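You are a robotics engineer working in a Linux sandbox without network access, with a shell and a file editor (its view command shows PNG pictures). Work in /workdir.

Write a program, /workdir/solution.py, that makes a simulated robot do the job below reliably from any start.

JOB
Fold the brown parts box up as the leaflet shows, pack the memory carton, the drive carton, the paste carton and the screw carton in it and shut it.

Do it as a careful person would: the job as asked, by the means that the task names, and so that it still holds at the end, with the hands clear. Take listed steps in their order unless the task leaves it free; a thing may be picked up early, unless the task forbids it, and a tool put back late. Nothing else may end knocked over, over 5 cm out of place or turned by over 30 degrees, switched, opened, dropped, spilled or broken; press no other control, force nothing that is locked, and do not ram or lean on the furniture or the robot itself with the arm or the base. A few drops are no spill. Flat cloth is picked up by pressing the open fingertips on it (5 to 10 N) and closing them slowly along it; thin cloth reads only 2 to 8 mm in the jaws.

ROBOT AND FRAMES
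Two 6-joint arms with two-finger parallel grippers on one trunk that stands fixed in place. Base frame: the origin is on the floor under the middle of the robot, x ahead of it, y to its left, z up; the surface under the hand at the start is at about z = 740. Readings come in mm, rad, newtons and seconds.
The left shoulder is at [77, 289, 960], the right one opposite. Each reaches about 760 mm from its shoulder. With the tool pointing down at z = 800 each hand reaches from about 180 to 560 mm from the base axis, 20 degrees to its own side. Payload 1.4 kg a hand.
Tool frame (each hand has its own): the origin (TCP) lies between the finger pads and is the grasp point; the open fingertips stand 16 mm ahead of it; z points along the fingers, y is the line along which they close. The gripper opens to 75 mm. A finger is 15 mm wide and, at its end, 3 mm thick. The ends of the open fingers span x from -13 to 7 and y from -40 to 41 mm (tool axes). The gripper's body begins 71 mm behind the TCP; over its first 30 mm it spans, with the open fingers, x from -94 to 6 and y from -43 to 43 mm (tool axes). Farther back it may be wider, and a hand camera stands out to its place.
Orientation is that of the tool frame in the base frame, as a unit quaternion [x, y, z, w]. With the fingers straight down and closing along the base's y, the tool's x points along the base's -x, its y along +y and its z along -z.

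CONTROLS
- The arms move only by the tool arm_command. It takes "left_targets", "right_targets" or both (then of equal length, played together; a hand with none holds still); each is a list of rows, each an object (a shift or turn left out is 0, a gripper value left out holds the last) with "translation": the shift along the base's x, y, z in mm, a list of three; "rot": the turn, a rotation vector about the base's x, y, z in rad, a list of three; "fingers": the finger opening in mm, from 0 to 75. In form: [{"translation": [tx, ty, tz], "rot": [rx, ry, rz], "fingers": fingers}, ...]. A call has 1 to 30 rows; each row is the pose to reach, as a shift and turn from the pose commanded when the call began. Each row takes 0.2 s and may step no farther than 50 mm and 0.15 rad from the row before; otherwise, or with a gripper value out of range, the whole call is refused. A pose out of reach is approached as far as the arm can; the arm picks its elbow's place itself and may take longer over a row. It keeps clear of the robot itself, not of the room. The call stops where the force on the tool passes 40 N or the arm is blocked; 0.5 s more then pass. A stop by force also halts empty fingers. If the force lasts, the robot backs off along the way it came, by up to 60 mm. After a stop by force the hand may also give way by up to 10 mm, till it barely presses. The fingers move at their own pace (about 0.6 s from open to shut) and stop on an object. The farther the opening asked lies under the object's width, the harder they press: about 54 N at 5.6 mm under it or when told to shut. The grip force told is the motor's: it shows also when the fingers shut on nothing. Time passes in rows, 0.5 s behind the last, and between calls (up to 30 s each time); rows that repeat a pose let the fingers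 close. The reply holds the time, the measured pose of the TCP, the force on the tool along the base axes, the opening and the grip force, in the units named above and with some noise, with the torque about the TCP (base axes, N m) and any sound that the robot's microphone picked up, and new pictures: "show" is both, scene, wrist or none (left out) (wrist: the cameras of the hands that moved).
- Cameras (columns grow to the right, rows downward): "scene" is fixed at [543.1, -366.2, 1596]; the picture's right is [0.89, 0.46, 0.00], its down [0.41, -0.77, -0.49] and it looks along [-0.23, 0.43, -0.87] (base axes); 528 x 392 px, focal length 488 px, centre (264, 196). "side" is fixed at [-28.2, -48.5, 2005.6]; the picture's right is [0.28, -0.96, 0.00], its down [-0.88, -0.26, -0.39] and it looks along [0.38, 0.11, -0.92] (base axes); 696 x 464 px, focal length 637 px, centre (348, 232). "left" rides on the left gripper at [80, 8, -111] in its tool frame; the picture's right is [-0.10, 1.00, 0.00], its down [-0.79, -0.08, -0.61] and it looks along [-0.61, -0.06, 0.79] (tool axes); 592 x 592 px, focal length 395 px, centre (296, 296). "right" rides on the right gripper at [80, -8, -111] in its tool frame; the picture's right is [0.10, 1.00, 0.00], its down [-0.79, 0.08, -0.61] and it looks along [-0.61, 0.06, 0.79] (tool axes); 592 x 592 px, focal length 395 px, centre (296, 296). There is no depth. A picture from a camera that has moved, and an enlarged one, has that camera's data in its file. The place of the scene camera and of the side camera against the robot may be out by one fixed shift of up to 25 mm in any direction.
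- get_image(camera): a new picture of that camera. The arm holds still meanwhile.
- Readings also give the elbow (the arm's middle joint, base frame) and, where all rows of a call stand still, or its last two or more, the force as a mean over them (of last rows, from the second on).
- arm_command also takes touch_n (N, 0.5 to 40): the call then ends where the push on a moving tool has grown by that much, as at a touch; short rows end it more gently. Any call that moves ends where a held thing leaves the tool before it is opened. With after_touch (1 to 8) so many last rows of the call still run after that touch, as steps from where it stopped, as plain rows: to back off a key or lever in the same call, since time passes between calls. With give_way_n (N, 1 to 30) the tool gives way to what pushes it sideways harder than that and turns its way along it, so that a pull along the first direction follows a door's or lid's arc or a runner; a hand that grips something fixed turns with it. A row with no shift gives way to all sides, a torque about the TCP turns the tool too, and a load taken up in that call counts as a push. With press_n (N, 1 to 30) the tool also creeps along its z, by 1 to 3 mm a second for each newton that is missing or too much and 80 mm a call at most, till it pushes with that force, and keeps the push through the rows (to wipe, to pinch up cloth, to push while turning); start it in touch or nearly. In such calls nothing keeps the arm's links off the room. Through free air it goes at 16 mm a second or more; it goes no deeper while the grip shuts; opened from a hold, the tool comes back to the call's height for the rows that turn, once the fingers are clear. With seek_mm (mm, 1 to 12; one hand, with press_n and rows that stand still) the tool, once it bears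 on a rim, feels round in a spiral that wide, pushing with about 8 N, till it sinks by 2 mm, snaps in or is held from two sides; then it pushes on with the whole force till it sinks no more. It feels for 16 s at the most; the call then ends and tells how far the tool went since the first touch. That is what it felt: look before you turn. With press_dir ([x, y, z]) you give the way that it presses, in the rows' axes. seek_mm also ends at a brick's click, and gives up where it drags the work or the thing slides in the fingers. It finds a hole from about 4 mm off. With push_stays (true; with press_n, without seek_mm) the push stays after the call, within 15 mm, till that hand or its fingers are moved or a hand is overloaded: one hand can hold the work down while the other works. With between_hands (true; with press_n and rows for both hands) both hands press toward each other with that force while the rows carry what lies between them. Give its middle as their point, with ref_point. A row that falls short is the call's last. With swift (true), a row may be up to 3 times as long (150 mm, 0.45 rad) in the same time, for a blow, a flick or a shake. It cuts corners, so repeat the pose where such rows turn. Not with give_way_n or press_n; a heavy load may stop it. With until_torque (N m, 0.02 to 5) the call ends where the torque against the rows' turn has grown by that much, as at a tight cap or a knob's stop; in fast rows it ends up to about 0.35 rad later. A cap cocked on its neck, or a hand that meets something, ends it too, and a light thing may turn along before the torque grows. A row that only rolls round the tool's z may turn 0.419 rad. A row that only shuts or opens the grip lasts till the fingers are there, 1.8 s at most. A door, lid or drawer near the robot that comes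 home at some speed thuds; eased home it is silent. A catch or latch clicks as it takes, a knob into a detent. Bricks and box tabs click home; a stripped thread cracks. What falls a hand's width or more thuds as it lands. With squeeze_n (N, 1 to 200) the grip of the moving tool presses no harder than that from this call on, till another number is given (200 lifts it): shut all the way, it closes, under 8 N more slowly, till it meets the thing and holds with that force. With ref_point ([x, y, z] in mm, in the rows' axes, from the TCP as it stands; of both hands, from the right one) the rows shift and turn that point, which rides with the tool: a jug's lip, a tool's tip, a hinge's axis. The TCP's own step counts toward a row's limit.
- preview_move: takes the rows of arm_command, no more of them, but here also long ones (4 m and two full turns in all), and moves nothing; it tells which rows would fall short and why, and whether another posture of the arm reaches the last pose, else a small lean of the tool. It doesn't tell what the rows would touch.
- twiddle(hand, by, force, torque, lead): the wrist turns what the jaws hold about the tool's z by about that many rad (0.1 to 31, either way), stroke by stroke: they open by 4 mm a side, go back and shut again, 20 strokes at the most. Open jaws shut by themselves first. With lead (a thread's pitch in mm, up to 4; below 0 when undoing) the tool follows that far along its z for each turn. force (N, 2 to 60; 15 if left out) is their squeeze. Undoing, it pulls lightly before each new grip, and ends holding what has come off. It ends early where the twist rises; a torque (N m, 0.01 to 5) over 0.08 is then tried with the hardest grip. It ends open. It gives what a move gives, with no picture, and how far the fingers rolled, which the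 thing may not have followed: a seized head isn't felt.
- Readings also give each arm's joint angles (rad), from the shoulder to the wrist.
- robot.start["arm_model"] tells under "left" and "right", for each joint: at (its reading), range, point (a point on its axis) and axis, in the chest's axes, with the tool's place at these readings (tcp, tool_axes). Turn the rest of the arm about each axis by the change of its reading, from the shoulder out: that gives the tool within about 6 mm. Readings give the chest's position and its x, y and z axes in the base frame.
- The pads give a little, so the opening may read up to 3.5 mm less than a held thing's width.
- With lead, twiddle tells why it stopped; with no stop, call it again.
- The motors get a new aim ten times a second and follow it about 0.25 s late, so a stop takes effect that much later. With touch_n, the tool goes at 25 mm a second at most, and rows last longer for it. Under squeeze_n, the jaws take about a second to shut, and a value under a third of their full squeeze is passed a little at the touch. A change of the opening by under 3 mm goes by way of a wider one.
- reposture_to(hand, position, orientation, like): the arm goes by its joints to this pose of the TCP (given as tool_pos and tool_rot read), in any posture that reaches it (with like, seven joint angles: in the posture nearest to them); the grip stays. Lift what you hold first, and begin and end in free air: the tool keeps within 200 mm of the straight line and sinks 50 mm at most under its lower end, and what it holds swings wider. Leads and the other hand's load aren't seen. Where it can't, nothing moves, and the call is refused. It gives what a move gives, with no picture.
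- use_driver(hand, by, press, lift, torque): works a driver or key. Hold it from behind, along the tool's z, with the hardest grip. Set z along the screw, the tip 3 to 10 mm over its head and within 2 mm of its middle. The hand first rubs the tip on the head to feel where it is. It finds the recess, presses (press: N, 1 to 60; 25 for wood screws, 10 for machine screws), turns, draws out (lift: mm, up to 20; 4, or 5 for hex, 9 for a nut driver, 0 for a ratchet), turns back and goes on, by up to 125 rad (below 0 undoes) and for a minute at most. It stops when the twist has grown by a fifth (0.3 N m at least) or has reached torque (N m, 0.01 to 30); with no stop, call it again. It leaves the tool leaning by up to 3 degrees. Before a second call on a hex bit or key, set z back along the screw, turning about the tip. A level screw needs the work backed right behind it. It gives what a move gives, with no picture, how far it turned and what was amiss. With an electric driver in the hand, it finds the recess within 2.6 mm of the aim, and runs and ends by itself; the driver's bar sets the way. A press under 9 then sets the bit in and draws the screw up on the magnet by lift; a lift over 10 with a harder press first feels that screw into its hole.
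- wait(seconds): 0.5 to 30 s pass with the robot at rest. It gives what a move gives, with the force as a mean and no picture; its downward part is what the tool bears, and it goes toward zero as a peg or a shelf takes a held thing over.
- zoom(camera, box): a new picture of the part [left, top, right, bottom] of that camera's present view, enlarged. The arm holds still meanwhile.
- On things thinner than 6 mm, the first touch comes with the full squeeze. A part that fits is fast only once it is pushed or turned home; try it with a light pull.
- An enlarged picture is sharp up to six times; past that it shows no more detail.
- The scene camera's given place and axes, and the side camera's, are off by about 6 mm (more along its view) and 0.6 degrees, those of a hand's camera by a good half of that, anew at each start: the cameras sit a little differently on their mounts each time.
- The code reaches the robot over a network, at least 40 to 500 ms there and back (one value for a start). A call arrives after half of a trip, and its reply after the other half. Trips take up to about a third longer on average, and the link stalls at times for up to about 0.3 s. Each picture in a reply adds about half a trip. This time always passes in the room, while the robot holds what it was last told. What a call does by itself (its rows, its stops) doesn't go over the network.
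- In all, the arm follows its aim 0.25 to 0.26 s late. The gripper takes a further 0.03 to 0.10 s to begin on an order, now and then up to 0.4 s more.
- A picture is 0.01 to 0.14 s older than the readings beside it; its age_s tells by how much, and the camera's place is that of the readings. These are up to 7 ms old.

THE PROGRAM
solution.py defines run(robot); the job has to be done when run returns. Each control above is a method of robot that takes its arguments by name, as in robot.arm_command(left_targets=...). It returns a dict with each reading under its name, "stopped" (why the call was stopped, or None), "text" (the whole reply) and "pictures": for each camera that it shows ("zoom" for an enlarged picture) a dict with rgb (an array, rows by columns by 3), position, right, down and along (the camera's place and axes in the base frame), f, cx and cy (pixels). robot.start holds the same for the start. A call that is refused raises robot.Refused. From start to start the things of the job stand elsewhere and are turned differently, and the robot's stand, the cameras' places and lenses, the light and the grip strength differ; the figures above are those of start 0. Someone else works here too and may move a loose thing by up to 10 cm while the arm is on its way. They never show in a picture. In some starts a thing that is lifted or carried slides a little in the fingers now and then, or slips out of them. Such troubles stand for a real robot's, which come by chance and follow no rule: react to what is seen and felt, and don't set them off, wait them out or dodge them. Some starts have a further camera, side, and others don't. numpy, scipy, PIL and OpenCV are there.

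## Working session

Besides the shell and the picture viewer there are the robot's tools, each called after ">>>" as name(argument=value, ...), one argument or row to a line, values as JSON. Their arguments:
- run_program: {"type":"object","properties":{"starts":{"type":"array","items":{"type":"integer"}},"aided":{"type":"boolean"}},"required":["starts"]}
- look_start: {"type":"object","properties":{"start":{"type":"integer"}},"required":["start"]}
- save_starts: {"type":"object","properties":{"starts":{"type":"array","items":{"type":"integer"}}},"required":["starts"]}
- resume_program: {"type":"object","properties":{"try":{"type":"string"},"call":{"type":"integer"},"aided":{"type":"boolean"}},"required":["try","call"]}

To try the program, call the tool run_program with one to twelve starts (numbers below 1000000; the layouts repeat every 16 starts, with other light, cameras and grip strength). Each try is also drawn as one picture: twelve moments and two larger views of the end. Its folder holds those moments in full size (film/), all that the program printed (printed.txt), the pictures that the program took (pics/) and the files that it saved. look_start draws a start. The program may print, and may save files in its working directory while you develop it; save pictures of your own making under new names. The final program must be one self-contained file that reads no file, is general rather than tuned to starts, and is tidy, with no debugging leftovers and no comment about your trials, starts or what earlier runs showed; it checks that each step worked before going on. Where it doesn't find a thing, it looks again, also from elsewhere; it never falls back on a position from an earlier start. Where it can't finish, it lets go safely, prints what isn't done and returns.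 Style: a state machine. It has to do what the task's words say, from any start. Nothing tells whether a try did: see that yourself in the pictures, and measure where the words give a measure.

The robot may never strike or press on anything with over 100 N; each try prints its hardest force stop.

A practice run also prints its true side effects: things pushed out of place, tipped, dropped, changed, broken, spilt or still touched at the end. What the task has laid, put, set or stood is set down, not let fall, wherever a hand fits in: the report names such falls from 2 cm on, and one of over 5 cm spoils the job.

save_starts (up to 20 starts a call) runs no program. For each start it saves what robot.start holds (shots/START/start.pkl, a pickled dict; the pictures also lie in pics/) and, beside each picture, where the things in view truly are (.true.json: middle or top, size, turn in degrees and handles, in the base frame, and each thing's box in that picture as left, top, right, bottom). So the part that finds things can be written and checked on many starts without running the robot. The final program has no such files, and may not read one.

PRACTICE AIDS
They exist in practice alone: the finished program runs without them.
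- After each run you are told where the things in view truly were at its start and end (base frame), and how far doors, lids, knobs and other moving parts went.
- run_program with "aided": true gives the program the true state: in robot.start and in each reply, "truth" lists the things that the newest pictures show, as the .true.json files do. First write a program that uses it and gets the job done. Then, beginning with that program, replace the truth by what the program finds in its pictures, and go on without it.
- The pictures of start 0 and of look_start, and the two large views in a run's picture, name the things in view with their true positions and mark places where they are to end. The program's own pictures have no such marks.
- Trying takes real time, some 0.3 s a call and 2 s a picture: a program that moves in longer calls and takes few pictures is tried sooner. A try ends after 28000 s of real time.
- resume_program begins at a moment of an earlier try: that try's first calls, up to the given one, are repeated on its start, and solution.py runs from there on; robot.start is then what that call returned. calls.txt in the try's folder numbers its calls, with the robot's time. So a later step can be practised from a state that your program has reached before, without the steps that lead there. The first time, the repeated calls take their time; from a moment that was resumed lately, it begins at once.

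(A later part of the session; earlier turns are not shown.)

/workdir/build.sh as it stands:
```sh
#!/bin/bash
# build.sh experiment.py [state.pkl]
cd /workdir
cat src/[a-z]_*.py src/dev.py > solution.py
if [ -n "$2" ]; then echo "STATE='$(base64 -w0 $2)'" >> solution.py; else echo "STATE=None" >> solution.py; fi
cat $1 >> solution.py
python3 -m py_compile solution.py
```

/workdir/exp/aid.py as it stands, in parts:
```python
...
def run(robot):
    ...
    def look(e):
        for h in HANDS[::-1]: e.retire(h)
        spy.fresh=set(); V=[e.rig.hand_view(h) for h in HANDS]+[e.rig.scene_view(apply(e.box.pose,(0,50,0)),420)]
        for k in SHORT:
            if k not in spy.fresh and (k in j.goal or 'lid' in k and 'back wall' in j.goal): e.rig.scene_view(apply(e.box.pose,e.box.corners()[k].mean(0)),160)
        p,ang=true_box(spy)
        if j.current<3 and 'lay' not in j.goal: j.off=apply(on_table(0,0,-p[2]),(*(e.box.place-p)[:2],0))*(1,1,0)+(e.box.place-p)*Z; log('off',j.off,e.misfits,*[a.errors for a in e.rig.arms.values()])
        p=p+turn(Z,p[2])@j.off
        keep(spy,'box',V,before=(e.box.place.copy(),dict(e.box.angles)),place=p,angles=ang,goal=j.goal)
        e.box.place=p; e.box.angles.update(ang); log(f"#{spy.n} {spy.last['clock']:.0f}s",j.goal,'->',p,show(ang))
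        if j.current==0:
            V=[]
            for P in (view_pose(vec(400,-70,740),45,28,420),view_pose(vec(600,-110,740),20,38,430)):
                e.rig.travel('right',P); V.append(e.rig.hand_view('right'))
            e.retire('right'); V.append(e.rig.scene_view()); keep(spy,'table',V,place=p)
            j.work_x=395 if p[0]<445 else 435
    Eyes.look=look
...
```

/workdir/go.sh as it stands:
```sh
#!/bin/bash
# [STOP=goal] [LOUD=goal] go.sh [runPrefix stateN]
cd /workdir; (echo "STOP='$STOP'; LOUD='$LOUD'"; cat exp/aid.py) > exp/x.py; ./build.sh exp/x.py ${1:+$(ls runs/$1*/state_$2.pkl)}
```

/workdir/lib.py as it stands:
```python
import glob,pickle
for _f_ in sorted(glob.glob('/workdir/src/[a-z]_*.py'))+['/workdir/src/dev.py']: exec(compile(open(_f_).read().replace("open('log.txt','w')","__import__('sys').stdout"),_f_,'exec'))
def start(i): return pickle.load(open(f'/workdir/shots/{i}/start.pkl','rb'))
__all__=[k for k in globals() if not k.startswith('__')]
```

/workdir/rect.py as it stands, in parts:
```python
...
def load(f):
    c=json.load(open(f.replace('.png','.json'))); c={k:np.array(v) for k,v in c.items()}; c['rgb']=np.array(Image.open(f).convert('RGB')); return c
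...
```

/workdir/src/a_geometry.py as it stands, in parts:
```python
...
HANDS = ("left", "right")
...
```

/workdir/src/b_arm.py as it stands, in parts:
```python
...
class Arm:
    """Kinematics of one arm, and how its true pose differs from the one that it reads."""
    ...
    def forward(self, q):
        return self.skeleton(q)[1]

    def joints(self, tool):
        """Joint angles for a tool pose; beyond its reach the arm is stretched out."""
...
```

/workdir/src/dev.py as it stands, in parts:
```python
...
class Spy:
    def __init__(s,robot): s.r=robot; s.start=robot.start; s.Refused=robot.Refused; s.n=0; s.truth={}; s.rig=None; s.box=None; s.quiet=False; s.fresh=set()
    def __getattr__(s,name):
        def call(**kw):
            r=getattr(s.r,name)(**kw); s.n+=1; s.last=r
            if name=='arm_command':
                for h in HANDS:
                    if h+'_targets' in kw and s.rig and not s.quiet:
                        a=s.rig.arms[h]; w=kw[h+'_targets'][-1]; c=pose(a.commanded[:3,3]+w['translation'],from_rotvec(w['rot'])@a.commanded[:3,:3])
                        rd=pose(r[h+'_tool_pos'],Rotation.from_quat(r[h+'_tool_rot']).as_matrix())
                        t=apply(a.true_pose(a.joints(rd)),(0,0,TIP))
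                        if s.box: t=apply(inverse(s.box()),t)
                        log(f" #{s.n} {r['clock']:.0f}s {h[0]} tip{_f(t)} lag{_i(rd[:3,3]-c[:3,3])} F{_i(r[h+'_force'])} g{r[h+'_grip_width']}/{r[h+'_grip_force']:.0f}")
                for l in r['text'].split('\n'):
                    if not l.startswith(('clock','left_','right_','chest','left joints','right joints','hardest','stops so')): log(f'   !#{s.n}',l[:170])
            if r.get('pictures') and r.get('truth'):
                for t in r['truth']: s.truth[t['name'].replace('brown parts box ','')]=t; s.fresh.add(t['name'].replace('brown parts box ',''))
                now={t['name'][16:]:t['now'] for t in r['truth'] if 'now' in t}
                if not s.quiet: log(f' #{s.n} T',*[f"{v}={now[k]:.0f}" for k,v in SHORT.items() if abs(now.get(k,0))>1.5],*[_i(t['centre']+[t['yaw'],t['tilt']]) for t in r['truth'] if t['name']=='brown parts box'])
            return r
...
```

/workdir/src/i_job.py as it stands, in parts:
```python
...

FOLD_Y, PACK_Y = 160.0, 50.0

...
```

```bash
cd /workdir; (python3 dry.py "[((432,155,2),1),((432,155,-2),2),((432,145,2),3),((432,145,-2),4)]" > /tmp/a.txt &  python3 dry.py "[((432,155,2),5),((432,155,-2),6),((385,145,2),7),((385,155,-2),8)]" > /tmp/b.txt; wait); cat /tmp/a.txt /tmp/b.txt | cut -c1-150
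```

```text
   !! pry inner wall the left hand can't reach [438.  44. 878.] [103, 62, 57]
(432, 155, 2) 1 calls 244 rows 2003
    pry right side (205, 'cam', 'f2') room -0.184 low 14
    right side (70, 'f1', 'j5') room -0.184 low 0
    right front ear (32, 'body', 'cam') room -0.184 low 42
    FW (40, 'f1', 'f2') room -0.184 low 42
    roll (23, 'f1', 'body') room 0.219 low 42
    carry (67, 'f1', 'j4') room -0.184 low 92
    pry right lid wing (223, 'body', 'f2') room 0.006 low 16
    left lid wing (76, 'f1', 'body') room -0.184 low -8
    right lid wing (30, 'f1', 'j5') room 0.018 low -7
    lid flap (35, 'f1', 'j5') room -0.184 low -8
    BW (35, 'f1', 'br') room 0.057 low 31
    shut (20, 'f1', 'body') room 0.051 low 50
   !! pry inner wall the left hand can't reach [427.   3. 765.] [103, 64]
   !! right side the left hand can't reach [549. 197. 767.] [156, 134, 57]
   !! right back ear the left hand can't reach [551. 273. 765.] [176, 57]
(432, 155, -2) 2 calls 230 rows 1880
    start (80, 'j5', 'j5') room -0.033 low 294
    pry inner wall (90, 'fore', 'f1') room -0.206 low 146
    pry left side (148, 'j4', 'f2') room 0.007 low 29
    pry right side (199, 'cam', 'f2') room -0.274 low 7
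    right front ear (15, 'body', 'cam') room -0.18 low 36
    FW (41, 'f1', 'f2') room -0.18 low 36
    roll (21, 'f1', 'body') room -0.18 low 36
    carry (51, 'f1', 'j4') room -0.18 low 86
    pry right lid wing (212, 'body', 'body') room -0.227 low 9
    left lid wing (67, 'f1', 'body') room -0.18 low -14
    right lid wing (18, 'f1', 'j5') room -0.293 low -12
    lid flap (18, 'f1', 'j5') room -0.18 low -14
    lift (35, 'j5', 'j4') room 0.115 low 26
    BW (24, 'f1', 'br') room -0.059 low 26
    shut (14, 'f1', 'body') room -0.104 low 47
(432, 145, 2) 3 calls 253 rows 2029
    pry inner wall (89, 'fore', 'f1') room -0.061 low 14
    roll (36, 'f1', 'body') room 0.303 low 46
    shut (36, 'f1', 'body') room 0.062 low 48
(432, 145, -2) 4 calls 253 rows 2040
    roll (38, 'f1', 'body') room 0.41 low 58
(432, 155, 2) 5 calls 253 rows 2060
    right back ear (116, 'cam', 'j5') room 0.008 low 0
    right front ear (36, 'body', 'cam') room 0.292 low 39
    roll (41, 'f1', 'body') room 0.338 low 39
    BW (48, 'f1', 'j5') room 0.019 low 26
    shut (37, 'f1', 'body') room 0.084 low 47
(432, 155, -2) 6 calls 253 rows 2089
    right front ear (41, 'body', 'cam') room 0.132 low 45
    roll (28, 'f1', 'body') room 0.4 low 45
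    BW (41, 'f1', 'br') room 0.125 low 37
    shut (28, 'f1', 'body') room 0.128 low 56
(385, 145, 2) 7 calls 253 rows 1988
    right front ear (38, 'body', 'cam') room 0.32 low 44
    roll (28, 'f1', 'body') room 0.32 low 51
    right lid wing (37, 'f1', 'j5') room 0.266 low -5
    shut (29, 'f1', 'body') room 0.109 low 51
(385, 155, -2) 8 calls 253 rows 2002
    start (90, 'j5', 'j5') room 0.021 low 290
    pry inner wall (38, 'j4', 'body') room 0.178 low 26
    roll (32, 'f1', 'body') room 0.293 low 56
    shut (38, 'f1', 'body') room 0.111 low 56
```

```bash
cd /workdir; python3 - <<'E'
from lib import *
for i in range(8):
    s=start(i)
    for h in HANDS:
        a=Arm(h,s); q=np.array(s[h+'_joint angles'])[a.JOINTS]
        print(i,h[0],a.base,(a.forward(q)-a.reading)[:3,3],np.degrees(a.joints(a.reading)-q),end=' | ')
    print()
E
grep -h -i "out of reach" runs/*/log.txt | head -5; grep -h "^off\|errors" runs/*/log.txt | tail -8 | cut -c1-250
```

```text
0 l [ 60. 300. 960.] [-0.5 -0.4 -0.2] [-0.1 -0.1  0.  -0.1 -0.  -0.1] | 0 r [  60. -300.  960.] [  -0.  -203.3    0.2] [-34.5  -0.    0.1  -0.1   0.5 -33.9] | 
1 l [ 60. 300. 960.] [0.1 0.1 0.3] [ 0.   0.1 -0.   0.   0.   0. ] | 1 r [  60. -300.  960.] [   0.2 -286.6   -0.1] [-44.6   0.   -0.1   0.1   0.8 -44. ] | 
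2 l [ 60. 300. 960.] [ 0.1 -0.4  0.2] [-0.  -0.   0.1 -0.   0.1  0.1] | 2 r [  60. -300.  960.] [  -0.4 -231.    -0.4] [-38.   -0.1  -0.   -0.1   0.8 -37.3] | 
3 l [ 60. 300. 960.] [ 0.1 -0.   0.3] [ 0.  -0.   0.1 -0.1 -0.  -0. ] | 3 r [  60. -300.  960.] [  -0.3 -166.4   -0.1] [-29.4  -0.    0.   -0.1   0.7 -28.7] | 
4 l [ 60. 300. 960.] [-0.3 -0.2 -0. ] [-0.  -0.1  0.1 -0.1  0.  -0.1] | 4 r [  60. -300.  960.] [  -0.3 -349.5   -0.1] [-61.3   0.1  -0.1  -0.    0.7 -60.9] | 
5 l [ 60. 300. 960.] [ 0.  -0.3  0.3] [-0.1 -0.1  0.2 -0.2 -0.1 -0.1] | 5 r [  60. -300.  960.] [ -0.4 418.7  -0.3] [65.4 -0.  -0.   0.  -0.6 64.9] | 
6 l [ 60. 300. 960.] [0.1 0.1 0.2] [ 0.1  0.   0.  -0.   0.1 -0. ] | 6 r [  60. -300.  960.] [ -0.  285.4   0.3] [57.7  0.   0.  -0.  -1.  57.1] | 
7 l [ 60. 300. 960.] [ 0.  -0.1  0.2] [-0.  0.  0. -0. -0. -0.] | 7 r [  60. -300.  960.] [ -0.  217.2  -0.1] [42.2 -0.1  0.  -0.1 -1.  41.6] | 
   ! left hand out of reach, approached as far as the arm can: row 7 (row 7: the arm would meet the other arm; short by 5.0 mm and 0.0 rad)
   ! left hand out of reach, approached as far as the arm can: row 1 (row 1: the arm would meet the other arm; short by 5.0 mm and 0.0 rad)
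   ! left hand out of reach, approached as far as the arm can: row 1 (row 1: the arm would meet the other arm; short by 8.0 mm and 0.0 rad)
   ! left hand out of reach, approached as far as the arm can: row 1 (row 1: the arm would meet the other arm; short by 6.0 mm and 0.0 rad)
   ! left hand out of reach, approached as far as the arm can: row 1 (row 1: the arm would meet the other arm; short by 5.0 mm and 0.0 rad)
off [-1.6  1.6  0.2]
off [-3.  -0.2  0.2]
off [ 1.2  6.3 -0.5]
off [-2.1  0.2  0.1]
off [ 2.4  7.1 -0.4]
```

```bash
cd /workdir; sed -i 's/FOLD_Y, PACK_Y = 160.0, 50.0/FOLD_Y, PACK_Y = 150.0, 50.0/' src/i_job.py; sed -i 's/else 435/else 428/' exp/aid.py; ./go.sh
```

```text
(no output)
```

>>> run_program(
  starts=[0,2,3,4],
  aided=true,
)

```text
start 0: the program ran to its end; ended at 39 s after 23 calls; force stops 0; side effects: none; picture: runs/067_start0/film.png
truly, at the start (base frame, mm): brown parts box middle [424.0, 154.0, 741.0], turned 2.0 degrees; memory carton middle [430.0, -137.0, 749.0], turned -165.0 degrees; brown parts box inside top [424.0, 155.0, 743.0], turned 2.0 degrees; drive carton middle [450.0, -212.0, 749.0], turned 9.0 degrees; paste carton middle [544.0, -87.0, 750.0], turned -18.0 degrees; screw carton middle [625.0, -134.0, 750.0], turned -144.0 degrees; brown parts box left side middle [313.0, 150.0, 741.0], turned to 0.0 degrees (shut 90.0, open 0.0); brown parts box left front ear middle [316.0, 53.0, 742.0], turned to 0.0 degrees (shut 90.0, open 0.0); brown parts box front wall middle [427.0, 57.0, 742.0], turned to 0.0 degrees (shut 90.0, open 0.0); yellow tray middle [355.0, -330.0, 752.0], turned -90.0 degrees; brown parts box wall top middle [427.0, 29.0, 742.0], turned to 0.0 degrees (shut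 90.0, open 0.0); brown parts box left back ear middle [310.0, 246.0, 741.0], turned to 0.0 degrees (shut 90.0, open 0.0); brown parts box inner wall middle [428.0, 2.0, 742.0], turned to 0.0 degrees (shut 90.0, open 0.0); brown parts box back wall middle [421.0, 250.0, 742.0], turned to 0.0 degrees (shut 90.0, open 0.0); cracked fan middle [465.0, -335.0, 747.0], turned -82.0 degrees; thumb screw middle [417.0, -440.0, 789.0], turned -90.0 degrees
truly, at the end (base frame, mm): brown parts box middle [424.0, 154.0, 741.0], turned 2.0 degrees; memory carton middle [430.0, -137.0, 749.0], turned -165.0 degrees; brown parts box inside top [424.0, 155.0, 743.0], turned 2.0 degrees; drive carton middle [450.0, -212.0, 749.0], turned 9.0 degrees; paste carton middle [544.0, -87.0, 750.0], turned -18.0 degrees; screw carton middle [625.0, -134.0, 750.0], turned -144.0 degrees; brown parts box left back ear middle [310.0, 246.0, 741.0], turned to 0.0 degrees (shut 90.0, open 0.0); brown parts box left lid wing middle [317.0, 341.0, 742.0], turned to 0.0 degrees (shut 90.0, open 0.0); brown parts box back wall middle [421.0, 250.0, 742.0], turned to 0.0 degrees (shut 90.0, open 0.0); brown parts box left side middle [313.0, 150.0, 741.0], turned to 0.0 degrees (shut 90.0, open 0.0); brown parts box lid middle [418.0, 341.0, 742.0], turned to -0.0 degrees (shut 90.0, open 0.0); brown parts box inner wall middle [428.0, 2.0, 742.0], turned to 0.0 degrees (shut 90.0, open 0.0); brown parts box left front ear middle [316.0, 53.0, 742.0], turned to 0.0 degrees (shut 90.0, open 0.0); brown parts box wall top middle [427.0, 29.0, 742.0], turned to 0.0 degrees (shut 90.0, open 0.0); brown parts box lid flap middle [415.0, 427.0, 741.0], turned to 0.0 degrees (shut 90.0, open 0.0);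 brown parts box front wall middle [427.0, 57.0, 742.0], turned to 0.0 degrees (shut 90.0, open 0.0)
truly, parts that move: brown parts box left side turns from 90 (shut) to 0 (open) degrees: 0 at the start, 0 to 0 on the way, 0 at the end; brown parts box left front ear turns from 90 (shut) to 0 (open) degrees: 0 at the start, 0 to 0 on the way, 0 at the end; brown parts box front wall turns from 90 (shut) to 0 (open) degrees: 0 at the start, 0 to 0 on the way, 0 at the end; brown parts box wall top turns from 90 (shut) to 0 (open) degrees: 0 at the start, 0 to 0 on the way, 0 at the end; brown parts box left back ear turns from 90 (shut) to 0 (open) degrees: 0 at the start, 0 to 0 on the way, 0 at the end; brown parts box inner wall turns from 90 (shut) to 0 (open) degrees: 0 at the start, 0 to 0 on the way, 0 at the end; brown parts box back wall turns from 90 (shut) to 0 (open) degrees: 0 at the start, 0 to 0 on the way, 0 at the end; brown parts box right side turns from 90 (shut) to 0 (open) degrees: 0 at the start, 0 to 0 on the way, 0 at the end

start 2: the program ran to its end; ended at 32 s after 23 calls; force stops 0; side effects: none; picture: runs/067_start2/film.png
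truly, at the start (base frame, mm): brown parts box middle [378.0, 143.0, 741.0], turned 19.0 degrees; memory carton middle [578.0, -169.0, 749.0], turned 20.0 degrees; brown parts box inside top [377.0, 144.0, 743.0], turned 19.0 degrees; drive carton middle [388.0, -111.0, 749.0], turned 96.0 degrees; paste carton middle [465.0, -85.0, 750.0], turned -100.0 degrees; screw carton middle [533.0, -63.0, 750.0], turned 158.0 degrees; brown parts box left side middle [273.0, 106.0, 741.0], turned to -0.0 degrees (shut 90.0, open 0.0); brown parts box left front ear middle [305.0, 14.0, 741.0], turned to -0.0 degrees (shut 90.0, open 0.0); yellow tray middle [355.0, -280.0, 752.0], turned -90.0 degrees; brown parts box front wall middle [409.0, 52.0, 741.0], turned to -0.0 degrees (shut 90.0, open 0.0); brown parts box wall top middle [419.0, 26.0, 741.0], turned to -0.0 degrees (shut 90.0, open 0.0); brown parts box inner wall middle [428.0, 0.0, 741.0], turned to -0.0 degrees (shut 90.0, open 0.0); brown parts box left back ear middle [241.0, 197.0, 741.0], turned to 0.0 degrees (shut 90.0, open 0.0); cracked fan middle [465.0, -285.0, 747.0], turned -82.0 degrees; brown parts box back wall middle [346.0, 234.0, 741.0], turned to -0.0 degrees (shut 90.0, open 0.0); thumb screw middle [417.0, -390.0, 789.0], turned -90.0 degrees
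truly, at the end (base frame, mm): brown parts box middle [378.0, 143.0, 741.0], turned 19.0 degrees; memory carton middle [578.0, -169.0, 749.0], turned 20.0 degrees; brown parts box inside top [377.0, 144.0, 743.0], turned 19.0 degrees; drive carton middle [388.0, -111.0, 749.0], turned 96.0 degrees; paste carton middle [465.0, -85.0, 750.0], turned -100.0 degrees; screw carton middle [533.0, -63.0, 750.0], turned 158.0 degrees; brown parts box back wall middle [346.0, 234.0, 741.0], turned to -0.0 degrees (shut 90.0, open 0.0); brown parts box lid middle [316.0, 320.0, 741.0], turned to -0.0 degrees (shut 90.0, open 0.0); brown parts box left back ear middle [241.0, 197.0, 741.0], turned to 0.0 degrees (shut 90.0, open 0.0); brown parts box left lid wing middle [220.0, 289.0, 741.0], turned to 0.0 degrees (shut 90.0, open 0.0); brown parts box left front ear middle [305.0, 14.0, 741.0], turned to -0.0 degrees (shut 90.0, open 0.0); brown parts box left side middle [273.0, 106.0, 741.0], turned to -0.0 degrees (shut 90.0, open 0.0); brown parts box right back ear middle [451.0, 270.0, 741.0], turned to 0.0 degrees (shut 90.0, open 0.0); brown parts box right lid wing middle [410.0, 356.0, 741.0], turned to 0.0 degrees (shut 90.0, open 0.0); brown parts box lid flap middle [287.0, 401.0, 741.0], turned to 0.0 degrees (shut 90.0, open 0.0); yellow tray middle [355.0, -280.0, 752.0], turned -90.0 degrees
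truly, parts that move: brown parts box left side turns from 90 (shut) to 0 (open) degrees: -0 at the start, -0 to -0 on the way, -0 at the end; brown parts box left front ear turns from 90 (shut) to 0 (open) degrees: -0 at the start, -0 to -0 on the way, -0 at the end; brown parts box front wall turns from 90 (shut) to 0 (open) degrees: -0 at the start, -0 to -0 on the way, -0 at the end; brown parts box wall top turns from 90 (shut) to 0 (open) degrees: -0 at the start, -0 to -0 on the way, -0 at the end; brown parts box inner wall turns from 90 (shut) to 0 (open) degrees: -0 at the start, -0 to -0 on the way, -0 at the end; brown parts box left back ear turns from 90 (shut) to 0 (open) degrees: 0 at the start, 0 to 0 on the way, 0 at the end; brown parts box back wall turns from 90 (shut) to 0 (open) degrees: -0 at the start, -0 to -0 on the way, -0 at the end; brown parts box right side turns from 90 (shut) to 0 (open) degrees: -0 at the start, -0 to -0 on the way, -0 at the end

start 3: the program ran to its end; ended at 30 s after 22 calls; force stops 0; side effects: none; picture: runs/067_start3/film.png
truly, at the start (base frame, mm): brown parts box middle [459.0, 149.0, 741.0], turned -1.0 degrees; memory carton middle [562.0, -151.0, 749.0], turned 95.0 degrees; brown parts box inside top [459.0, 151.0, 743.0], turned -1.0 degrees; drive carton middle [674.0, -203.0, 749.0], turned 27.0 degrees; paste carton middle [597.0, -272.0, 750.0], turned 3.0 degrees; screw carton middle [416.0, -141.0, 750.0], turned 48.0 degrees; yellow tray middle [455.0, -330.0, 752.0], turned -90.0 degrees; brown parts box left side middle [347.0, 151.0, 741.0], turned to -0.0 degrees (shut 90.0, open 0.0); brown parts box left front ear middle [346.0, 53.0, 741.0], turned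 to -0.0 degrees (shut 90.0, open 0.0); thumb screw middle [433.0, -440.0, 789.0], turned -90.0 degrees; brown parts box left back ear middle [349.0, 247.0, 741.0], turned to 0.0 degrees (shut 90.0, open 0.0); brown parts box front wall middle [457.0, 53.0, 741.0], turned to -0.0 degrees (shut 90.0, open 0.0); thumb screw middle [517.0, -440.0, 789.0], turned -90.0 degrees; brown parts box inner wall middle [457.0, -2.0, 741.0], turned to 0.0 degrees (shut 90.0, open 0.0); brown parts box wall top middle [457.0, 25.0, 741.0], turned to -0.0 degrees (shut 90.0, open 0.0); cracked fan middle [565.0, -335.0, 747.0], turned -82.0 degrees
truly, at the end (base frame, mm): brown parts box middle [459.0, 149.0, 741.0], turned -1.0 degrees; memory carton middle [562.0, -151.0, 749.0], turned 95.0 degrees; brown parts box inside top [459.0, 151.0, 743.0], turned -1.0 degrees; drive carton middle [674.0, -203.0, 749.0], turned 27.0 degrees; paste carton middle [597.0, -272.0, 750.0], turned 3.0 degrees; screw carton middle [416.0, -141.0, 750.0], turned 48.0 degrees; brown parts box left back ear middle [349.0, 247.0, 741.0], turned to 0.0 degrees (shut 90.0, open 0.0); brown parts box left lid wing middle [361.0, 341.0, 741.0], turned to 0.0 degrees (shut 90.0, open 0.0); brown parts box left side middle [347.0, 151.0, 741.0], turned to -0.0 degrees (shut 90.0, open 0.0); brown parts box back wall middle [460.0, 246.0, 741.0], turned to -0.0 degrees (shut 90.0, open 0.0); brown parts box lid middle [461.0, 337.0, 741.0], turned to 0.0 degrees (shut 90.0, open 0.0); brown parts box left front ear middle [346.0, 53.0, 741.0], turned to -0.0 degrees (shut 90.0, open 0.0); brown parts box inner wall middle [457.0, -2.0, 741.0], turned to 0.0 degrees (shut 90.0, open 0.0); brown parts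 box wall top middle [457.0, 25.0, 741.0], turned to -0.0 degrees (shut 90.0, open 0.0); brown parts box lid flap middle [462.0, 423.0, 741.0], turned to 0.0 degrees (shut 90.0, open 0.0); brown parts box front wall middle [457.0, 53.0, 741.0], turned to -0.0 degrees (shut 90.0, open 0.0)
truly, parts that move: brown parts box left side turns from 90 (shut) to 0 (open) degrees: -0 at the start, -0 to -0 on the way, -0 at the end; brown parts box left front ear turns from 90 (shut) to 0 (open) degrees: -0 at the start, -0 to -0 on the way, -0 at the end; brown parts box left back ear turns from 90 (shut) to 0 (open) degrees: 0 at the start, 0 to 0 on the way, 0 at the end; brown parts box front wall turns from 90 (shut) to 0 (open) degrees: -0 at the start, -0 to -0 on the way, -0 at the end; brown parts box inner wall turns from 90 (shut) to 0 (open) degrees: 0 at the start, 0 to 0 on the way, 0 at the end; brown parts box wall top turns from 90 (shut) to 0 (open) degrees: -0 at the start, -0 to -0 on the way, -0 at the end; brown parts box back wall turns from 90 (shut) to 0 (open) degrees: -0 at the start, -0 to -0 on the way, -0 at the end; brown parts box left lid wing turns from 90 (shut) to 0 (open) degrees: 0 at the start, 0 to 0 on the way, 0 at the end

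start 4: the program ran to its end; ended at 36 s after 23 calls; force stops 0; side effects: none; picture: runs/067_start4/film.png
truly, at the start (base frame, mm): brown parts box middle [432.0, 163.0, 741.0], turned 3.0 degrees; memory carton middle [314.0, -54.0, 749.0], turned 180.0 degrees; brown parts box inside top [432.0, 165.0, 743.0], turned 3.0 degrees; drive carton middle [576.0, -72.0, 749.0], turned 109.0 degrees; paste carton middle [497.0, -112.0, 750.0], turned -138.0 degrees; screw carton middle [299.0, -158.0, 750.0], turned -164.0 degrees; yellow tray middle [355.0, -280.0, 752.0], turned -90.0 degrees; brown parts box left front ear middle [326.0, 60.0, 741.0], turned to -0.0 degrees (shut 90.0, open 0.0); brown parts box left side middle [321.0, 158.0, 741.0], turned to 0.0 degrees (shut 90.0, open 0.0); brown parts box inner wall middle [439.0, 12.0, 741.0], turned to -0.0 degrees (shut 90.0, open 0.0); cracked fan middle [465.0, -285.0, 747.0], turned -82.0 degrees; brown parts box wall top middle [438.0, 39.0, 741.0], turned to -0.0 degrees (shut 90.0, open 0.0); thumb screw middle [333.0, -390.0, 789.0], turned -90.0 degrees; brown parts box left back ear middle [317.0, 253.0, 741.0], turned to 0.0 degrees (shut 90.0, open 0.0); brown parts box front wall middle [437.0, 67.0, 741.0], turned to -0.0 degrees (shut 90.0, open 0.0); thumb screw middle [417.0, -390.0, 789.0], turned -90.0 degrees
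truly, at the end (base frame, mm): brown parts box middle [432.0, 163.0, 741.0], turned 3.0 degrees; memory carton middle [314.0, -54.0, 749.0], turned 180.0 degrees; brown parts box inside top [432.0, 165.0, 743.0], turned 3.0 degrees; drive carton middle [576.0, -72.0, 749.0], turned 109.0 degrees; paste carton middle [497.0, -112.0, 750.0], turned -138.0 degrees; screw carton middle [299.0, -158.0, 750.0], turned -164.0 degrees; brown parts box left back ear middle [317.0, 253.0, 741.0], turned to 0.0 degrees (shut 90.0, open 0.0); brown parts box left side middle [321.0, 158.0, 741.0], turned to 0.0 degrees (shut 90.0, open 0.0); brown parts box left lid wing middle [323.0, 348.0, 741.0], turned to 0.0 degrees (shut 90.0, open 0.0); brown parts box back wall middle [428.0, 259.0, 741.0], turned to -0.0 degrees (shut 90.0, open 0.0); yellow tray middle [355.0, -280.0, 752.0], turned -90.0 degrees; brown parts box lid middle [423.0, 350.0, 741.0], turned to -0.0 degrees (shut 90.0, open 0.0); brown parts box left front ear middle [326.0, 60.0, 741.0], turned to -0.0 degrees (shut 90.0, open 0.0); brown parts box inner wall middle [439.0, 12.0, 741.0], turned to -0.0 degrees (shut 90.0, open 0.0); brown parts box wall top middle [438.0, 39.0, 741.0], turned to -0.0 degrees (shut 90.0, open 0.0); thumb screw middle [333.0, -390.0, 789.0], turned -90.0 degrees
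truly, parts that move: brown parts box left front ear turns from 90 (shut) to 0 (open) degrees: -0 at the start, -0 to -0 on the way, -0 at the end; brown parts box left side turns from 90 (shut) to 0 (open) degrees: 0 at the start, 0 to 0 on the way, 0 at the end; brown parts box inner wall turns from 90 (shut) to 0 (open) degrees: -0 at the start, -0 to -0 on the way, -0 at the end; brown parts box wall top turns from 90 (shut) to 0 (open) degrees: -0 at the start, -0 to -0 on the way, -0 at the end; brown parts box left back ear turns from 90 (shut) to 0 (open) degrees: 0 at the start, 0 to 0 on the way, 0 at the end; brown parts box front wall turns from 90 (shut) to 0 (open) degrees: -0 at the start, -0 to -0 on the way, -0 at the end; brown parts box left lid wing turns from 90 (shut) to 0 (open) degrees: 0 at the start, 0 to 0 on the way, 0 at the end; brown parts box back wall turns from 90 (shut) to 0 (open) degrees: -0 at the start, -0 to -0 on the way, -0 at the end
```

```bash
cd /workdir; for r in $(ls -d runs/* | tail -4); do echo == $r; cut -c1-330 $r/log.txt; done
```

```text
== runs/067_start0
off [-1.1 -6.7  0.2] [2.9 1.7 1.8 2.2 1.6 1.1 2.  1.2] [-0.7 -0.5  0.7  4.8 -1.3  2.2 21.5 -5.  -5.3  1.1 -4.2  1.2  0.1 -0.3 -0.3 -0.2  0.4  0.2] [ 0.3  0.2  0.5 -0.5 -1.5 -1.3 -3.3 -1.2  2.4 -0.2  2.7  4.3  0.   0.2  0.1  0.1  0.3 -0. ]
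Traceback (most recent call last):
  File "solution.py", line 1300, in run
    try: j.run()
         ~~~~~^^
  File "solution.py", line 1177, in run
    self.attempt(state)
    ~~~~~~~~~~~~^^^^^^^
  File "solution.py", line 1297, in attempt
    s.goal=state.goal; spy.quiet=not(LOUD and LOUD in state.goal); att(s,state); save_state(s,spy)
                                                                   ~~~^^^^^^^^^
  File "solution.py", line 1167, in attempt
    self.eyes.look()
    ~~~~~~~~~~~~~~^^
  File "solution.py", line 1286, in look
    e.box.place=p; e.box.angles.update(ang); log(f"#{spy.n} {spy.last['clock']:.0f}s",j.goal,'->',p,show(ang))
                                                             ~~~~~~~~^^^^^^^^^
KeyError: 'clock'

== runs/067_start2
off [5.6 3.2 0.1] [1.3 0.6 1.7 2.3 2.8 2.  2.  2.4] [ -0.7  -0.5   0.2  -4.   -0.9   1.1 -12.5   4.   -1.2   0.8  -2.7   0.2  -0.1   0.   -0.1   0.1   0.1   0.2] [ 0.7 -0.   0.2 -1.   0.7  1.3 -4.3  5.4  1.3 -1.7  1.4  1.2 -0.1 -0.1 -0.   0.2  0.1 -0.1]
Traceback (most recent call last):
  File "solution.py", line 1300, in run
    try: j.run()
         ~~~~~^^
  File "solution.py", line 1177, in run
    self.attempt(state)
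    ~~~~~~~~~~~~^^^^^^^
  File "solution.py", line 1297, in attempt
    s.goal=state.goal; spy.quiet=not(LOUD and LOUD in state.goal); att(s,state); save_state(s,spy)
                                                                   ~~~^^^^^^^^^
  File "solution.py", line 1167, in attempt
    self.eyes.look()
    ~~~~~~~~~~~~~~^^
  File "solution.py", line 1286, in look
    e.box.place=p; e.box.angles.update(ang); log(f"#{spy.n} {spy.last['clock']:.0f}s",j.goal,'->',p,show(ang))
                                                             ~~~~~~~~^^^^^^^^^
KeyError: 'clock'

== runs/067_start3
off [-1.7  1.4  0.4] [1.7 1.1 3.  3.2 1.  1.7 1.8 2.1] [-0.2 -0.2  0.5 -0.3  0.8 -1.6 -1.5 -2.3 -1.  -1.6 -5.6  3.5  0.3 -0.2  0.1 -0.1  0.3  0.1] [ 0.2  0.4  0.5  0.7  1.4  2.7  6.8 -1.3  1.3  1.1 -1.2 11.7  0.1  0.  -0.   0.1  0.3  0. ]
Traceback (most recent call last):
  File "solution.py", line 1300, in run
    try: j.run()
         ~~~~~^^
  File "solution.py", line 1177, in run
    self.attempt(state)
    ~~~~~~~~~~~~^^^^^^^
  File "solution.py", line 1297, in attempt
    s.goal=state.goal; spy.quiet=not(LOUD and LOUD in state.goal); att(s,state); save_state(s,spy)
                                                                   ~~~^^^^^^^^^
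  File "solution.py", line 1167, in attempt
    self.eyes.look()
    ~~~~~~~~~~~~~~^^
  File "solution.py", line 1286, in look
    e.box.place=p; e.box.angles.update(ang); log(f"#{spy.n} {spy.last['clock']:.0f}s",j.goal,'->',p,show(ang))
                                                             ~~~~~~~~^^^^^^^^^
KeyError: 'clock'

== runs/067_start4
off [ 3.3  7.2 -0.6] [2.  2.  1.8 2.2 1.9 0.9 1.5 1.6] [  0.6  -0.7   0.3  -4.6   1.6  -4.6 -15.2   3.1  -1.2   1.9   2.    7.2   0.1  -0.2  -0.   -0.    0.1   0.1] [-0.4  0.5  0.2  2.6 -2.   2.5  9.8 13.3  0.3 -0.9  2.4  3.1  0.4  0.1  0.   0.   0.1 -0.1]
Traceback (most recent call last):
  File "solution.py", line 1300, in run
    try: j.run()
         ~~~~~^^
  File "solution.py", line 1177, in run
    self.attempt(state)
    ~~~~~~~~~~~~^^^^^^^
  File "solution.py", line 1297, in attempt
    s.goal=state.goal; spy.quiet=not(LOUD and LOUD in state.goal); att(s,state); save_state(s,spy)
                                                                   ~~~^^^^^^^^^
  File "solution.py", line 1167, in attempt
    self.eyes.look()
    ~~~~~~~~~~~~~~^^
  File "solution.py", line 1286, in look
    e.box.place=p; e.box.angles.update(ang); log(f"#{spy.n} {spy.last['clock']:.0f}s",j.goal,'->',p,show(ang))
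                                                             ~~~~~~~~^^^^^^^^^
KeyError: 'clock'
```

```bash
cd /workdir; sed -i "s/s.n+=1; s.last=r/s.n+=1; s.last=r; s.clock=r.get('clock',s.clock)/; s/s.n=0; s.truth={}/s.n=0; s.clock=0; s.truth={}/" src/dev.py; sed -i "s/spy.last\['clock'\]/spy.clock/" exp/aid.py; ./go.sh
```

```text
(no output)
```

>>> run_program(
  starts=[0,3],
  aided=true,
)

```text
start 0: the program ran to its end; ended at 364 s after 183 calls; force stops 0; side effects: none; picture: runs/068_start0/film.png
truly, at the start (base frame, mm): brown parts box middle [424.0, 154.0, 741.0], turned 2.0 degrees; memory carton middle [430.0, -137.0, 749.0], turned -165.0 degrees; brown parts box inside top [424.0, 155.0, 743.0], turned 2.0 degrees; drive carton middle [450.0, -212.0, 749.0], turned 9.0 degrees; paste carton middle [544.0, -87.0, 750.0], turned -18.0 degrees; screw carton middle [625.0, -134.0, 750.0], turned -144.0 degrees; brown parts box left side middle [313.0, 150.0, 741.0], turned to 0.0 degrees (shut 90.0, open 0.0); brown parts box left front ear middle [316.0, 53.0, 742.0], turned to 0.0 degrees (shut 90.0, open 0.0); brown parts box front wall middle [427.0, 57.0, 742.0], turned to 0.0 degrees (shut 90.0, open 0.0); yellow tray middle [355.0, -330.0, 752.0], turned -90.0 degrees; brown parts box wall top middle [427.0, 29.0, 742.0], turned to 0.0 degrees (shut 90.0, open 0.0); brown parts box left back ear middle [310.0, 246.0, 741.0], turned to 0.0 degrees (shut 90.0, open 0.0); brown parts box inner wall middle [428.0, 2.0, 742.0], turned to 0.0 degrees (shut 90.0, open 0.0); brown parts box back wall middle [421.0, 250.0, 742.0], turned to 0.0 degrees (shut 90.0, open 0.0); cracked fan middle [465.0, -335.0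, 747.0], turned -82.0 degrees; thumb screw middle [417.0, -440.0, 789.0], turned -90.0 degrees
truly, at the end (base frame, mm): brown parts box middle [375.0, 153.0, 741.0], turned -1.0 degrees; memory carton middle [430.0, -137.0, 749.0], turned -165.0 degrees; brown parts box inside top [375.0, 154.0, 743.0], turned -1.0 degrees; drive carton middle [450.0, -212.0, 749.0], turned 9.0 degrees; paste carton middle [544.0, -87.0, 750.0], turned -18.0 degrees; screw carton middle [625.0, -134.0, 750.0], turned -144.0 degrees; brown parts box left back ear middle [267.0, 251.0, 746.0], turned to 0.2 degrees (shut 90.0, open 0.0); brown parts box back wall middle [377.0, 249.0, 742.0], turned to 0.0 degrees (shut 90.0, open 0.0); brown parts box left lid wing middle [279.0, 345.0, 742.0], turned to 0.0 degrees (shut 90.0, open 0.0); brown parts box left side middle [264.0, 155.0, 746.0], turned to 10.9 degrees (shut 90.0, open 0.0); brown parts box lid middle [379.0, 340.0, 742.0], turned to -0.0 degrees (shut 90.0, open 0.0); brown parts box inner wall middle [371.0, 1.0, 746.0], turned to 8.5 degrees (shut 90.0, open 0.0); brown parts box wall top middle [372.0, 29.0, 742.0], turned to -0.3 degrees (shut 90.0, open 0.0); brown parts box right back ear middle [486.0, 246.0, 751.0], turned to 0.1 degrees (shut 90.0, open 0.0); brown parts box left front ear middle [262.0, 58.0, 746.0], turned to -0.1 degrees (shut 90.0, open 0.0); brown parts box lid flap middle [381.0, 426.0, 741.0], turned to 0.0 degrees (shut 90.0, open 0.0)
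truly, parts that move: brown parts box left side turns from 90 (shut) to 0 (open) degrees: 0 at the start, 0 to 28.9 on the way, 10.9 at the end; brown parts box left front ear turns from 90 (shut) to 0 (open) degrees: 0 at the start, -0.1 to 0 on the way, -0.1 at the end; brown parts box front wall turns from 90 (shut) to 0 (open) degrees: 0 at the start, -0.2 to 0.7 on the way, 0.5 at the end; brown parts box wall top turns from 90 (shut) to 0 (open) degrees: 0 at the start, -0.4 to 5.1 on the way, -0.3 at the end; brown parts box left back ear turns from 90 (shut) to 0 (open) degrees: 0 at the start, 0 to 0.2 on the way, 0.2 at the end; brown parts box inner wall turns from 90 (shut) to 0 (open) degrees: 0 at the start, 0 to 24.5 on the way, 8.5 at the end; brown parts box back wall turns from 90 (shut) to 0 (open) degrees: 0 at the start, 0 to 0.3 on the way, 0 at the end; brown parts box right side turns from 90 (shut) to 0 (open) degrees: 0 at the start, 0 to 48.2 on the way, 22.4 at the end

start 3: the program ran to its end; ended at 274 s after 160 calls; force stops 1, the hardest at 40 N; side effects: none; picture: runs/068_start3/film.png
truly, at the start (base frame, mm): brown parts box middle [459.0, 149.0, 741.0], turned -1.0 degrees; memory carton middle [562.0, -151.0, 749.0], turned 95.0 degrees; brown parts box inside top [459.0, 151.0, 743.0], turned -1.0 degrees; drive carton middle [674.0, -203.0, 749.0], turned 27.0 degrees; paste carton middle [597.0, -272.0, 750.0], turned 3.0 degrees; screw carton middle [416.0, -141.0, 750.0], turned 48.0 degrees; yellow tray middle [455.0, -330.0, 752.0], turned -90.0 degrees; brown parts box left side middle [347.0, 151.0, 741.0], turned to -0.0 degrees (shut 90.0, open 0.0); brown parts box left front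 ear middle [346.0, 53.0, 741.0], turned to -0.0 degrees (shut 90.0, open 0.0); thumb screw middle [433.0, -440.0, 789.0], turned -90.0 degrees; brown parts box left back ear middle [349.0, 247.0, 741.0], turned to 0.0 degrees (shut 90.0, open 0.0); brown parts box front wall middle [457.0, 53.0, 741.0], turned to -0.0 degrees (shut 90.0, open 0.0); thumb screw middle [517.0, -440.0, 789.0], turned -90.0 degrees; brown parts box inner wall middle [457.0, -2.0, 741.0], turned to 0.0 degrees (shut 90.0, open 0.0); brown parts box wall top middle [457.0, 25.0, 741.0], turned to -0.0 degrees (shut 90.0, open 0.0); cracked fan middle [565.0, -335.0, 747.0], turned -82.0 degrees
truly, at the end (base frame, mm): brown parts box middle [435.0, 148.0, 741.0], turned -2.0 degrees; memory carton middle [562.0, -151.0, 749.0], turned 95.0 degrees; brown parts box inside top [435.0, 150.0, 743.0], turned -2.0 degrees; drive carton middle [674.0, -203.0, 749.0], turned 27.0 degrees; paste carton middle [597.0, -272.0, 750.0], turned 3.0 degrees; screw carton middle [416.0, -141.0, 750.0], turned 48.0 degrees; brown parts box left back ear middle [327.0, 247.0, 746.0], turned to 0.1 degrees (shut 90.0, open 0.0); brown parts box left lid wing middle [340.0, 341.0, 742.0], turned to 0.0 degrees (shut 90.0, open 0.0); brown parts box left side middle [324.0, 151.0, 746.0], turned to 11.3 degrees (shut 90.0, open 0.0); brown parts box back wall middle [438.0, 245.0, 742.0], turned to 0.0 degrees (shut 90.0, open 0.0); brown parts box lid middle [440.0, 336.0, 742.0], turned to -0.0 degrees (shut 90.0, open 0.0); brown parts box inner wall middle [431.0, -3.0, 746.0], turned to 8.1 degrees (shut 90.0, open 0.0); brown parts box left front ear middle [322.0, 54.0, 746.0], turned to -0.1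 degrees (shut 90.0, open 0.0); brown parts box wall top middle [432.0, 24.0, 742.0], turned to 0.2 degrees (shut 90.0, open 0.0); brown parts box lid flap middle [442.0, 422.0, 741.0], turned to -0.0 degrees (shut 90.0, open 0.0); brown parts box front wall middle [432.0, 52.0, 742.0], turned to 0.4 degrees (shut 90.0, open 0.0)
truly, parts that move: brown parts box left side turns from 90 (shut) to 0 (open) degrees: -0 at the start, -0 to 29.6 on the way, 11.3 at the end; brown parts box left front ear turns from 90 (shut) to 0 (open) degrees: -0 at the start, -0.1 to -0 on the way, -0.1 at the end; brown parts box left back ear turns from 90 (shut) to 0 (open) degrees: 0 at the start, 0 to 0.1 on the way, 0.1 at the end; brown parts box front wall turns from 90 (shut) to 0 (open) degrees: -0 at the start, -0.3 to 0.4 on the way, 0.4 at the end; brown parts box inner wall turns from 90 (shut) to 0 (open) degrees: 0 at the start, 0 to 24.5 on the way, 8.1 at the end; brown parts box wall top turns from 90 (shut) to 0 (open) degrees: -0 at the start, -0 to 5.9 on the way, 0.2 at the end; brown parts box back wall turns from 90 (shut) to 0 (open) degrees: -0 at the start, -0 to 0.3 on the way, 0 at the end; brown parts box left lid wing turns from 90 (shut) to 0 (open) degrees: 0 at the start, 0 to 0 on the way, 0 at the end
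```

```bash
cd /workdir; for r in $(ls -d runs/* | tail -2); do echo == $r; grep -v "^off" $r/log.txt | cut -c1-200; done
```

```text
== runs/068_start0
#23 38s find the things -> [423.3 147.4   1.8] 
#39 62s lay the blank straight -> [401.1 147.4   0.1] 
#73 120s measure the hands against the blank -> [400.8 147.8   0.3] 
#85 148s loosen the inner wall -> [400.8 148.8   0.3] IW=8
#95 167s loosen the left side -> [398.8 148.8   0.3] IW=8
#107 194s loosen the left side -> [395.8 147.9  -0.3] IW=8
#119 221s loosen the left side -> [391.8 147.9  -0.3] IW=8
#131 248s loosen the left side -> [389.8 147.9  -0.3] LS=11 IW=8
#144 276s loosen the right side -> [382.7 146.9  -0.9] LS=11 IW=8
#157 305s loosen the right side -> [378.7 146.9  -0.9] LS=11 IW=8
#170 333s loosen the right side -> [375.7 146.9  -0.9] LS=11 IW=8
#183 362s loosen the right side -> [373.7 146.9  -0.9] LS=11 IW=8
Not done: loosen the right side, raise the left side, raise the right side, fold in the left back ear, fold in the right back ear, fold in the left front ear, fold in the right front ear, raise the fr
== runs/068_start3
#22 30s find the things -> [457.5 150.3  -0.3] 
#38 48s lay the blank straight -> [435.5 149.4  -1.4] 
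#71 93s measure the hands against the blank -> [436.3 149.1  -1.2] 
#83 117s loosen the inner wall -> [436.3 149.1  -1.2] IW=8
#95 140s loosen the left side -> [434.3 149.1  -1.2] IW=8
#107 164s loosen the left side -> [433.3 148.1  -1.2] LS=11 IW=8
#120 192s loosen the right side -> [434.3 149.1  -1.2] LS=11 IW=8
#133 220s loosen the right side -> [433.3 150.1  -1.2] LS=11 IW=8
   !#138 stopped in row 9 (left hand): the force on the tool passed its limit at 40 N (the readings are from after the stop); the commanded pose is now the measured one
While trying to loosen the right side: a move of the left hand was cut short
#147 246s loosen the right side -> [433.3 149.1  -1.2] LS=11 IW=8
#160 273s loosen the right side -> [434.3 149.1  -1.2] LS=11 IW=8
Not done: loosen the right side, raise the left side, raise the right side, fold in the left back ear, fold in the right back ear, fold in the left front ear, fold in the right front ear, raise the fr
```

```bash
cd /workdir; ls -la --time-style=full-iso runs/068_start0 runs/068_start3 runs/067_start* | grep -E "film.png|log.txt|d_0023|d_0183" | awk '{print $7,$9}'; head -5 runs/068_start0/calls.txt | cut -c1-200; python3 - <<'E'
import pickle,glob,json
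d=pickle.load(open('/workdir/runs/068_start0/d_0144_box.pkl','rb'))
print(d['fresh'])
fs=sorted(glob.glob('/workdir/runs/068_start0/pics/*'))
print(len(fs),fs[-8:])
E
```

```text
01:50:08.811799591 d_0023_box.pkl
00:00:00.000000000 film.png
01:50:08.811799591 log.txt
01:50:04.199279552 d_0023_box.pkl
00:00:00.000000000 film.png
01:50:04.199279552 log.txt
00:00:00.000000000 film.png
01:50:05.281809086 log.txt
01:50:08.475931271 d_0023_box.pkl
00:00:00.000000000 film.png
01:50:08.475931271 log.txt
01:51:38.405593773 d_0023_box.pkl
01:57:53.864244852 d_0183_box.pkl
00:00:00.000000000 film.png
01:57:53.891558765 log.txt
00:00:00.000000000 film.png
01:56:29.947555224 log.txt
1 3.4 s arm_command
2 6.1 s arm_command
3 6.4 s get_image
4 9.2 s arm_command
5 9.5 s get_image
{'back wall', 'right back ear', 'left back ear', 'screw carton', 'memory carton', 'left side', 'wall top', 'lid', 'left front ear', 'brown parts box', 'inside', 'left lid wing', 'drive carton', 'paste carton', 'lid flap', 'inner wall'}
142 ['/workdir/runs/068_start0/pics/216_left.json', '/workdir/runs/068_start0/pics/216_left.png', '/workdir/runs/068_start0/pics/217_right.json', '/workdir/runs/068_start0/pics/217_right.png', '/workdir/runs/068_start0/pics/218_zoom.json', '/workdir/runs/068_start0/pics/218_zoom.png', '/workdir/runs/068_start0/pics/219_zoom.json', '/workdir/runs/068_start0/pics/219_zoom.png']
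```

```bash
cd /workdir; grep -n "peek" old/exp065/*.py | head -8 | cut -c1-300; grep -h " T " runs/05[2-8]*/log.txt | awk 'NR%6==0' | head -14; ls runs/068_start0/pics | grep -c true; python3 - <<'E'
import pickle,glob,json
for f in sorted(glob.glob('/workdir/runs/068_start0/d_*_box.pkl'))[::3]:
    d=pickle.load(open(f,'rb')); print(f[-14:],len(d['fresh']),sorted(k for k in d['fresh'] if 'right' in k))
import os
for c in ('scene','left','right','side'):
    for f in glob.glob(f'/workdir/shots/0/pics/*{c}.true.json'): print(c,[t['name'].replace('brown parts box ','') for t in json.load(open(f))['things']])
E
```

```text
old/exp065/e1.py:18:    def peek(j,p=(0,0,20),size=420,cam='side'): j.rig.robot.peek(cam,j.cams[cam],apply(j.B,p),size)
old/exp065/e1.py:37:        spy=j.rig.robot; q=spy.quiet; spy.quiet=False; j.peek(p,size,cam); spy.quiet=q
old/exp065/e1.py:93:            if look: j.peek((-40,-70,25),200,'side')
old/exp065/e1.py:95:        j.peek((-40,-70,25),200,'side')
old/exp065/keep.py:11:    j.park('right'); spy.quiet=False; j.peek((0,-60,20),250,'scene'); j.sync(); save_state(j,spy)
old/exp065/keep.py:13:    j.park('right'); j.peek((0,-60,20),250,'scene'); j.sync(); save_state(j,spy)
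old/exp065/roll1.py:21:    j.rig.move({h:[(j.push(h,(u,-57,22),R,(0,1,-5)),36),(j.push(h,(u,-62,12),R,(0,1,-2)),24)]},step=4); j.peek((0,-70,25),200,'scene')
old/exp065/roll1.py:29:    j.park('right'); j.peek((0,-60,20),250,'scene'); j.sync(); save_state(j,spy)
 #178 T LS=90 RS=93 LF=-19 LB=34 IW=10 (434,151,741,4,0)
 #202 T LS=80 RS=85 LF=159 LB=90 RB=91 IW=10 (435,152,741,4,0)
 #229 T LS=89 RS=92 LF=91 RF=90 LB=90 RB=91 FW=54 WT=9 IW=21 (435,151,741,4,0)
 #243 T LS=89 RS=92 LF=90 RF=90 LB=90 RB=91 FW=90 WT=75 IW=94 (435,151,741,4,0)
 #246 T LS=89 RS=92 LF=90 RF=90 LB=90 RB=91 FW=90 WT=75 IW=93 (435,151,741,4,0)
 #261 T LS=89 RS=92 LF=90 RF=90 LB=90 RB=91 FW=90 WT=70 IW=108 (435,151,741,4,0)
 #274 T LS=89 RS=92 RF=90 LB=90 RB=91 FW=90 WT=80 IW=99 (435,151,741,4,0)
 #292 T LS=89 RS=92 LB=90 RB=90 LW=11 (435,64,742,0,0)
 #324 T LS=89 RS=91 LB=90 RB=93 IW=99 FL=13 LW=104 RW=12 (437,65,741,1,0)
 #359 T LS=92 LF=90 LB=90 FL=99 LW=56 RW=48 (436,63,741,1,0)
0
d_0023_box.pkl 16 []
d_0085_box.pkl 16 []
d_0119_box.pkl 16 []
d_0157_box.pkl 16 ['right back ear']
scene ['brown parts box', 'memory carton', 'inside', 'drive carton', 'paste carton', 'screw carton', 'left side', 'left front ear', 'front wall', 'yellow tray', 'wall top', 'left back ear', 'inner wall', 'back wall', 'cracked fan', 'thumb screw']
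left ['brown parts box', 'memory carton', 'inside', 'drive carton', 'paste carton', 'screw carton', 'left side', 'left front ear', 'front wall', 'yellow tray', 'wall top', 'left back ear', 'inner wall', 'back wall', 'cracked fan', 'thumb screw']
right ['brown parts box', 'memory carton', 'inside', 'drive carton', 'paste carton', 'screw carton', 'left side', 'left front ear', 'front wall', 'yellow tray', 'wall top', 'left back ear', 'inner wall', 'back wall', 'cracked fan', 'thumb screw']
side ['brown parts box', 'memory carton', 'inside', 'drive carton', 'paste carton', 'screw carton', 'left side', 'left front ear', 'front wall', 'yellow tray', 'wall top', 'left back ear', 'inner wall', 'back wall', 'cracked fan', 'thumb screw']
```

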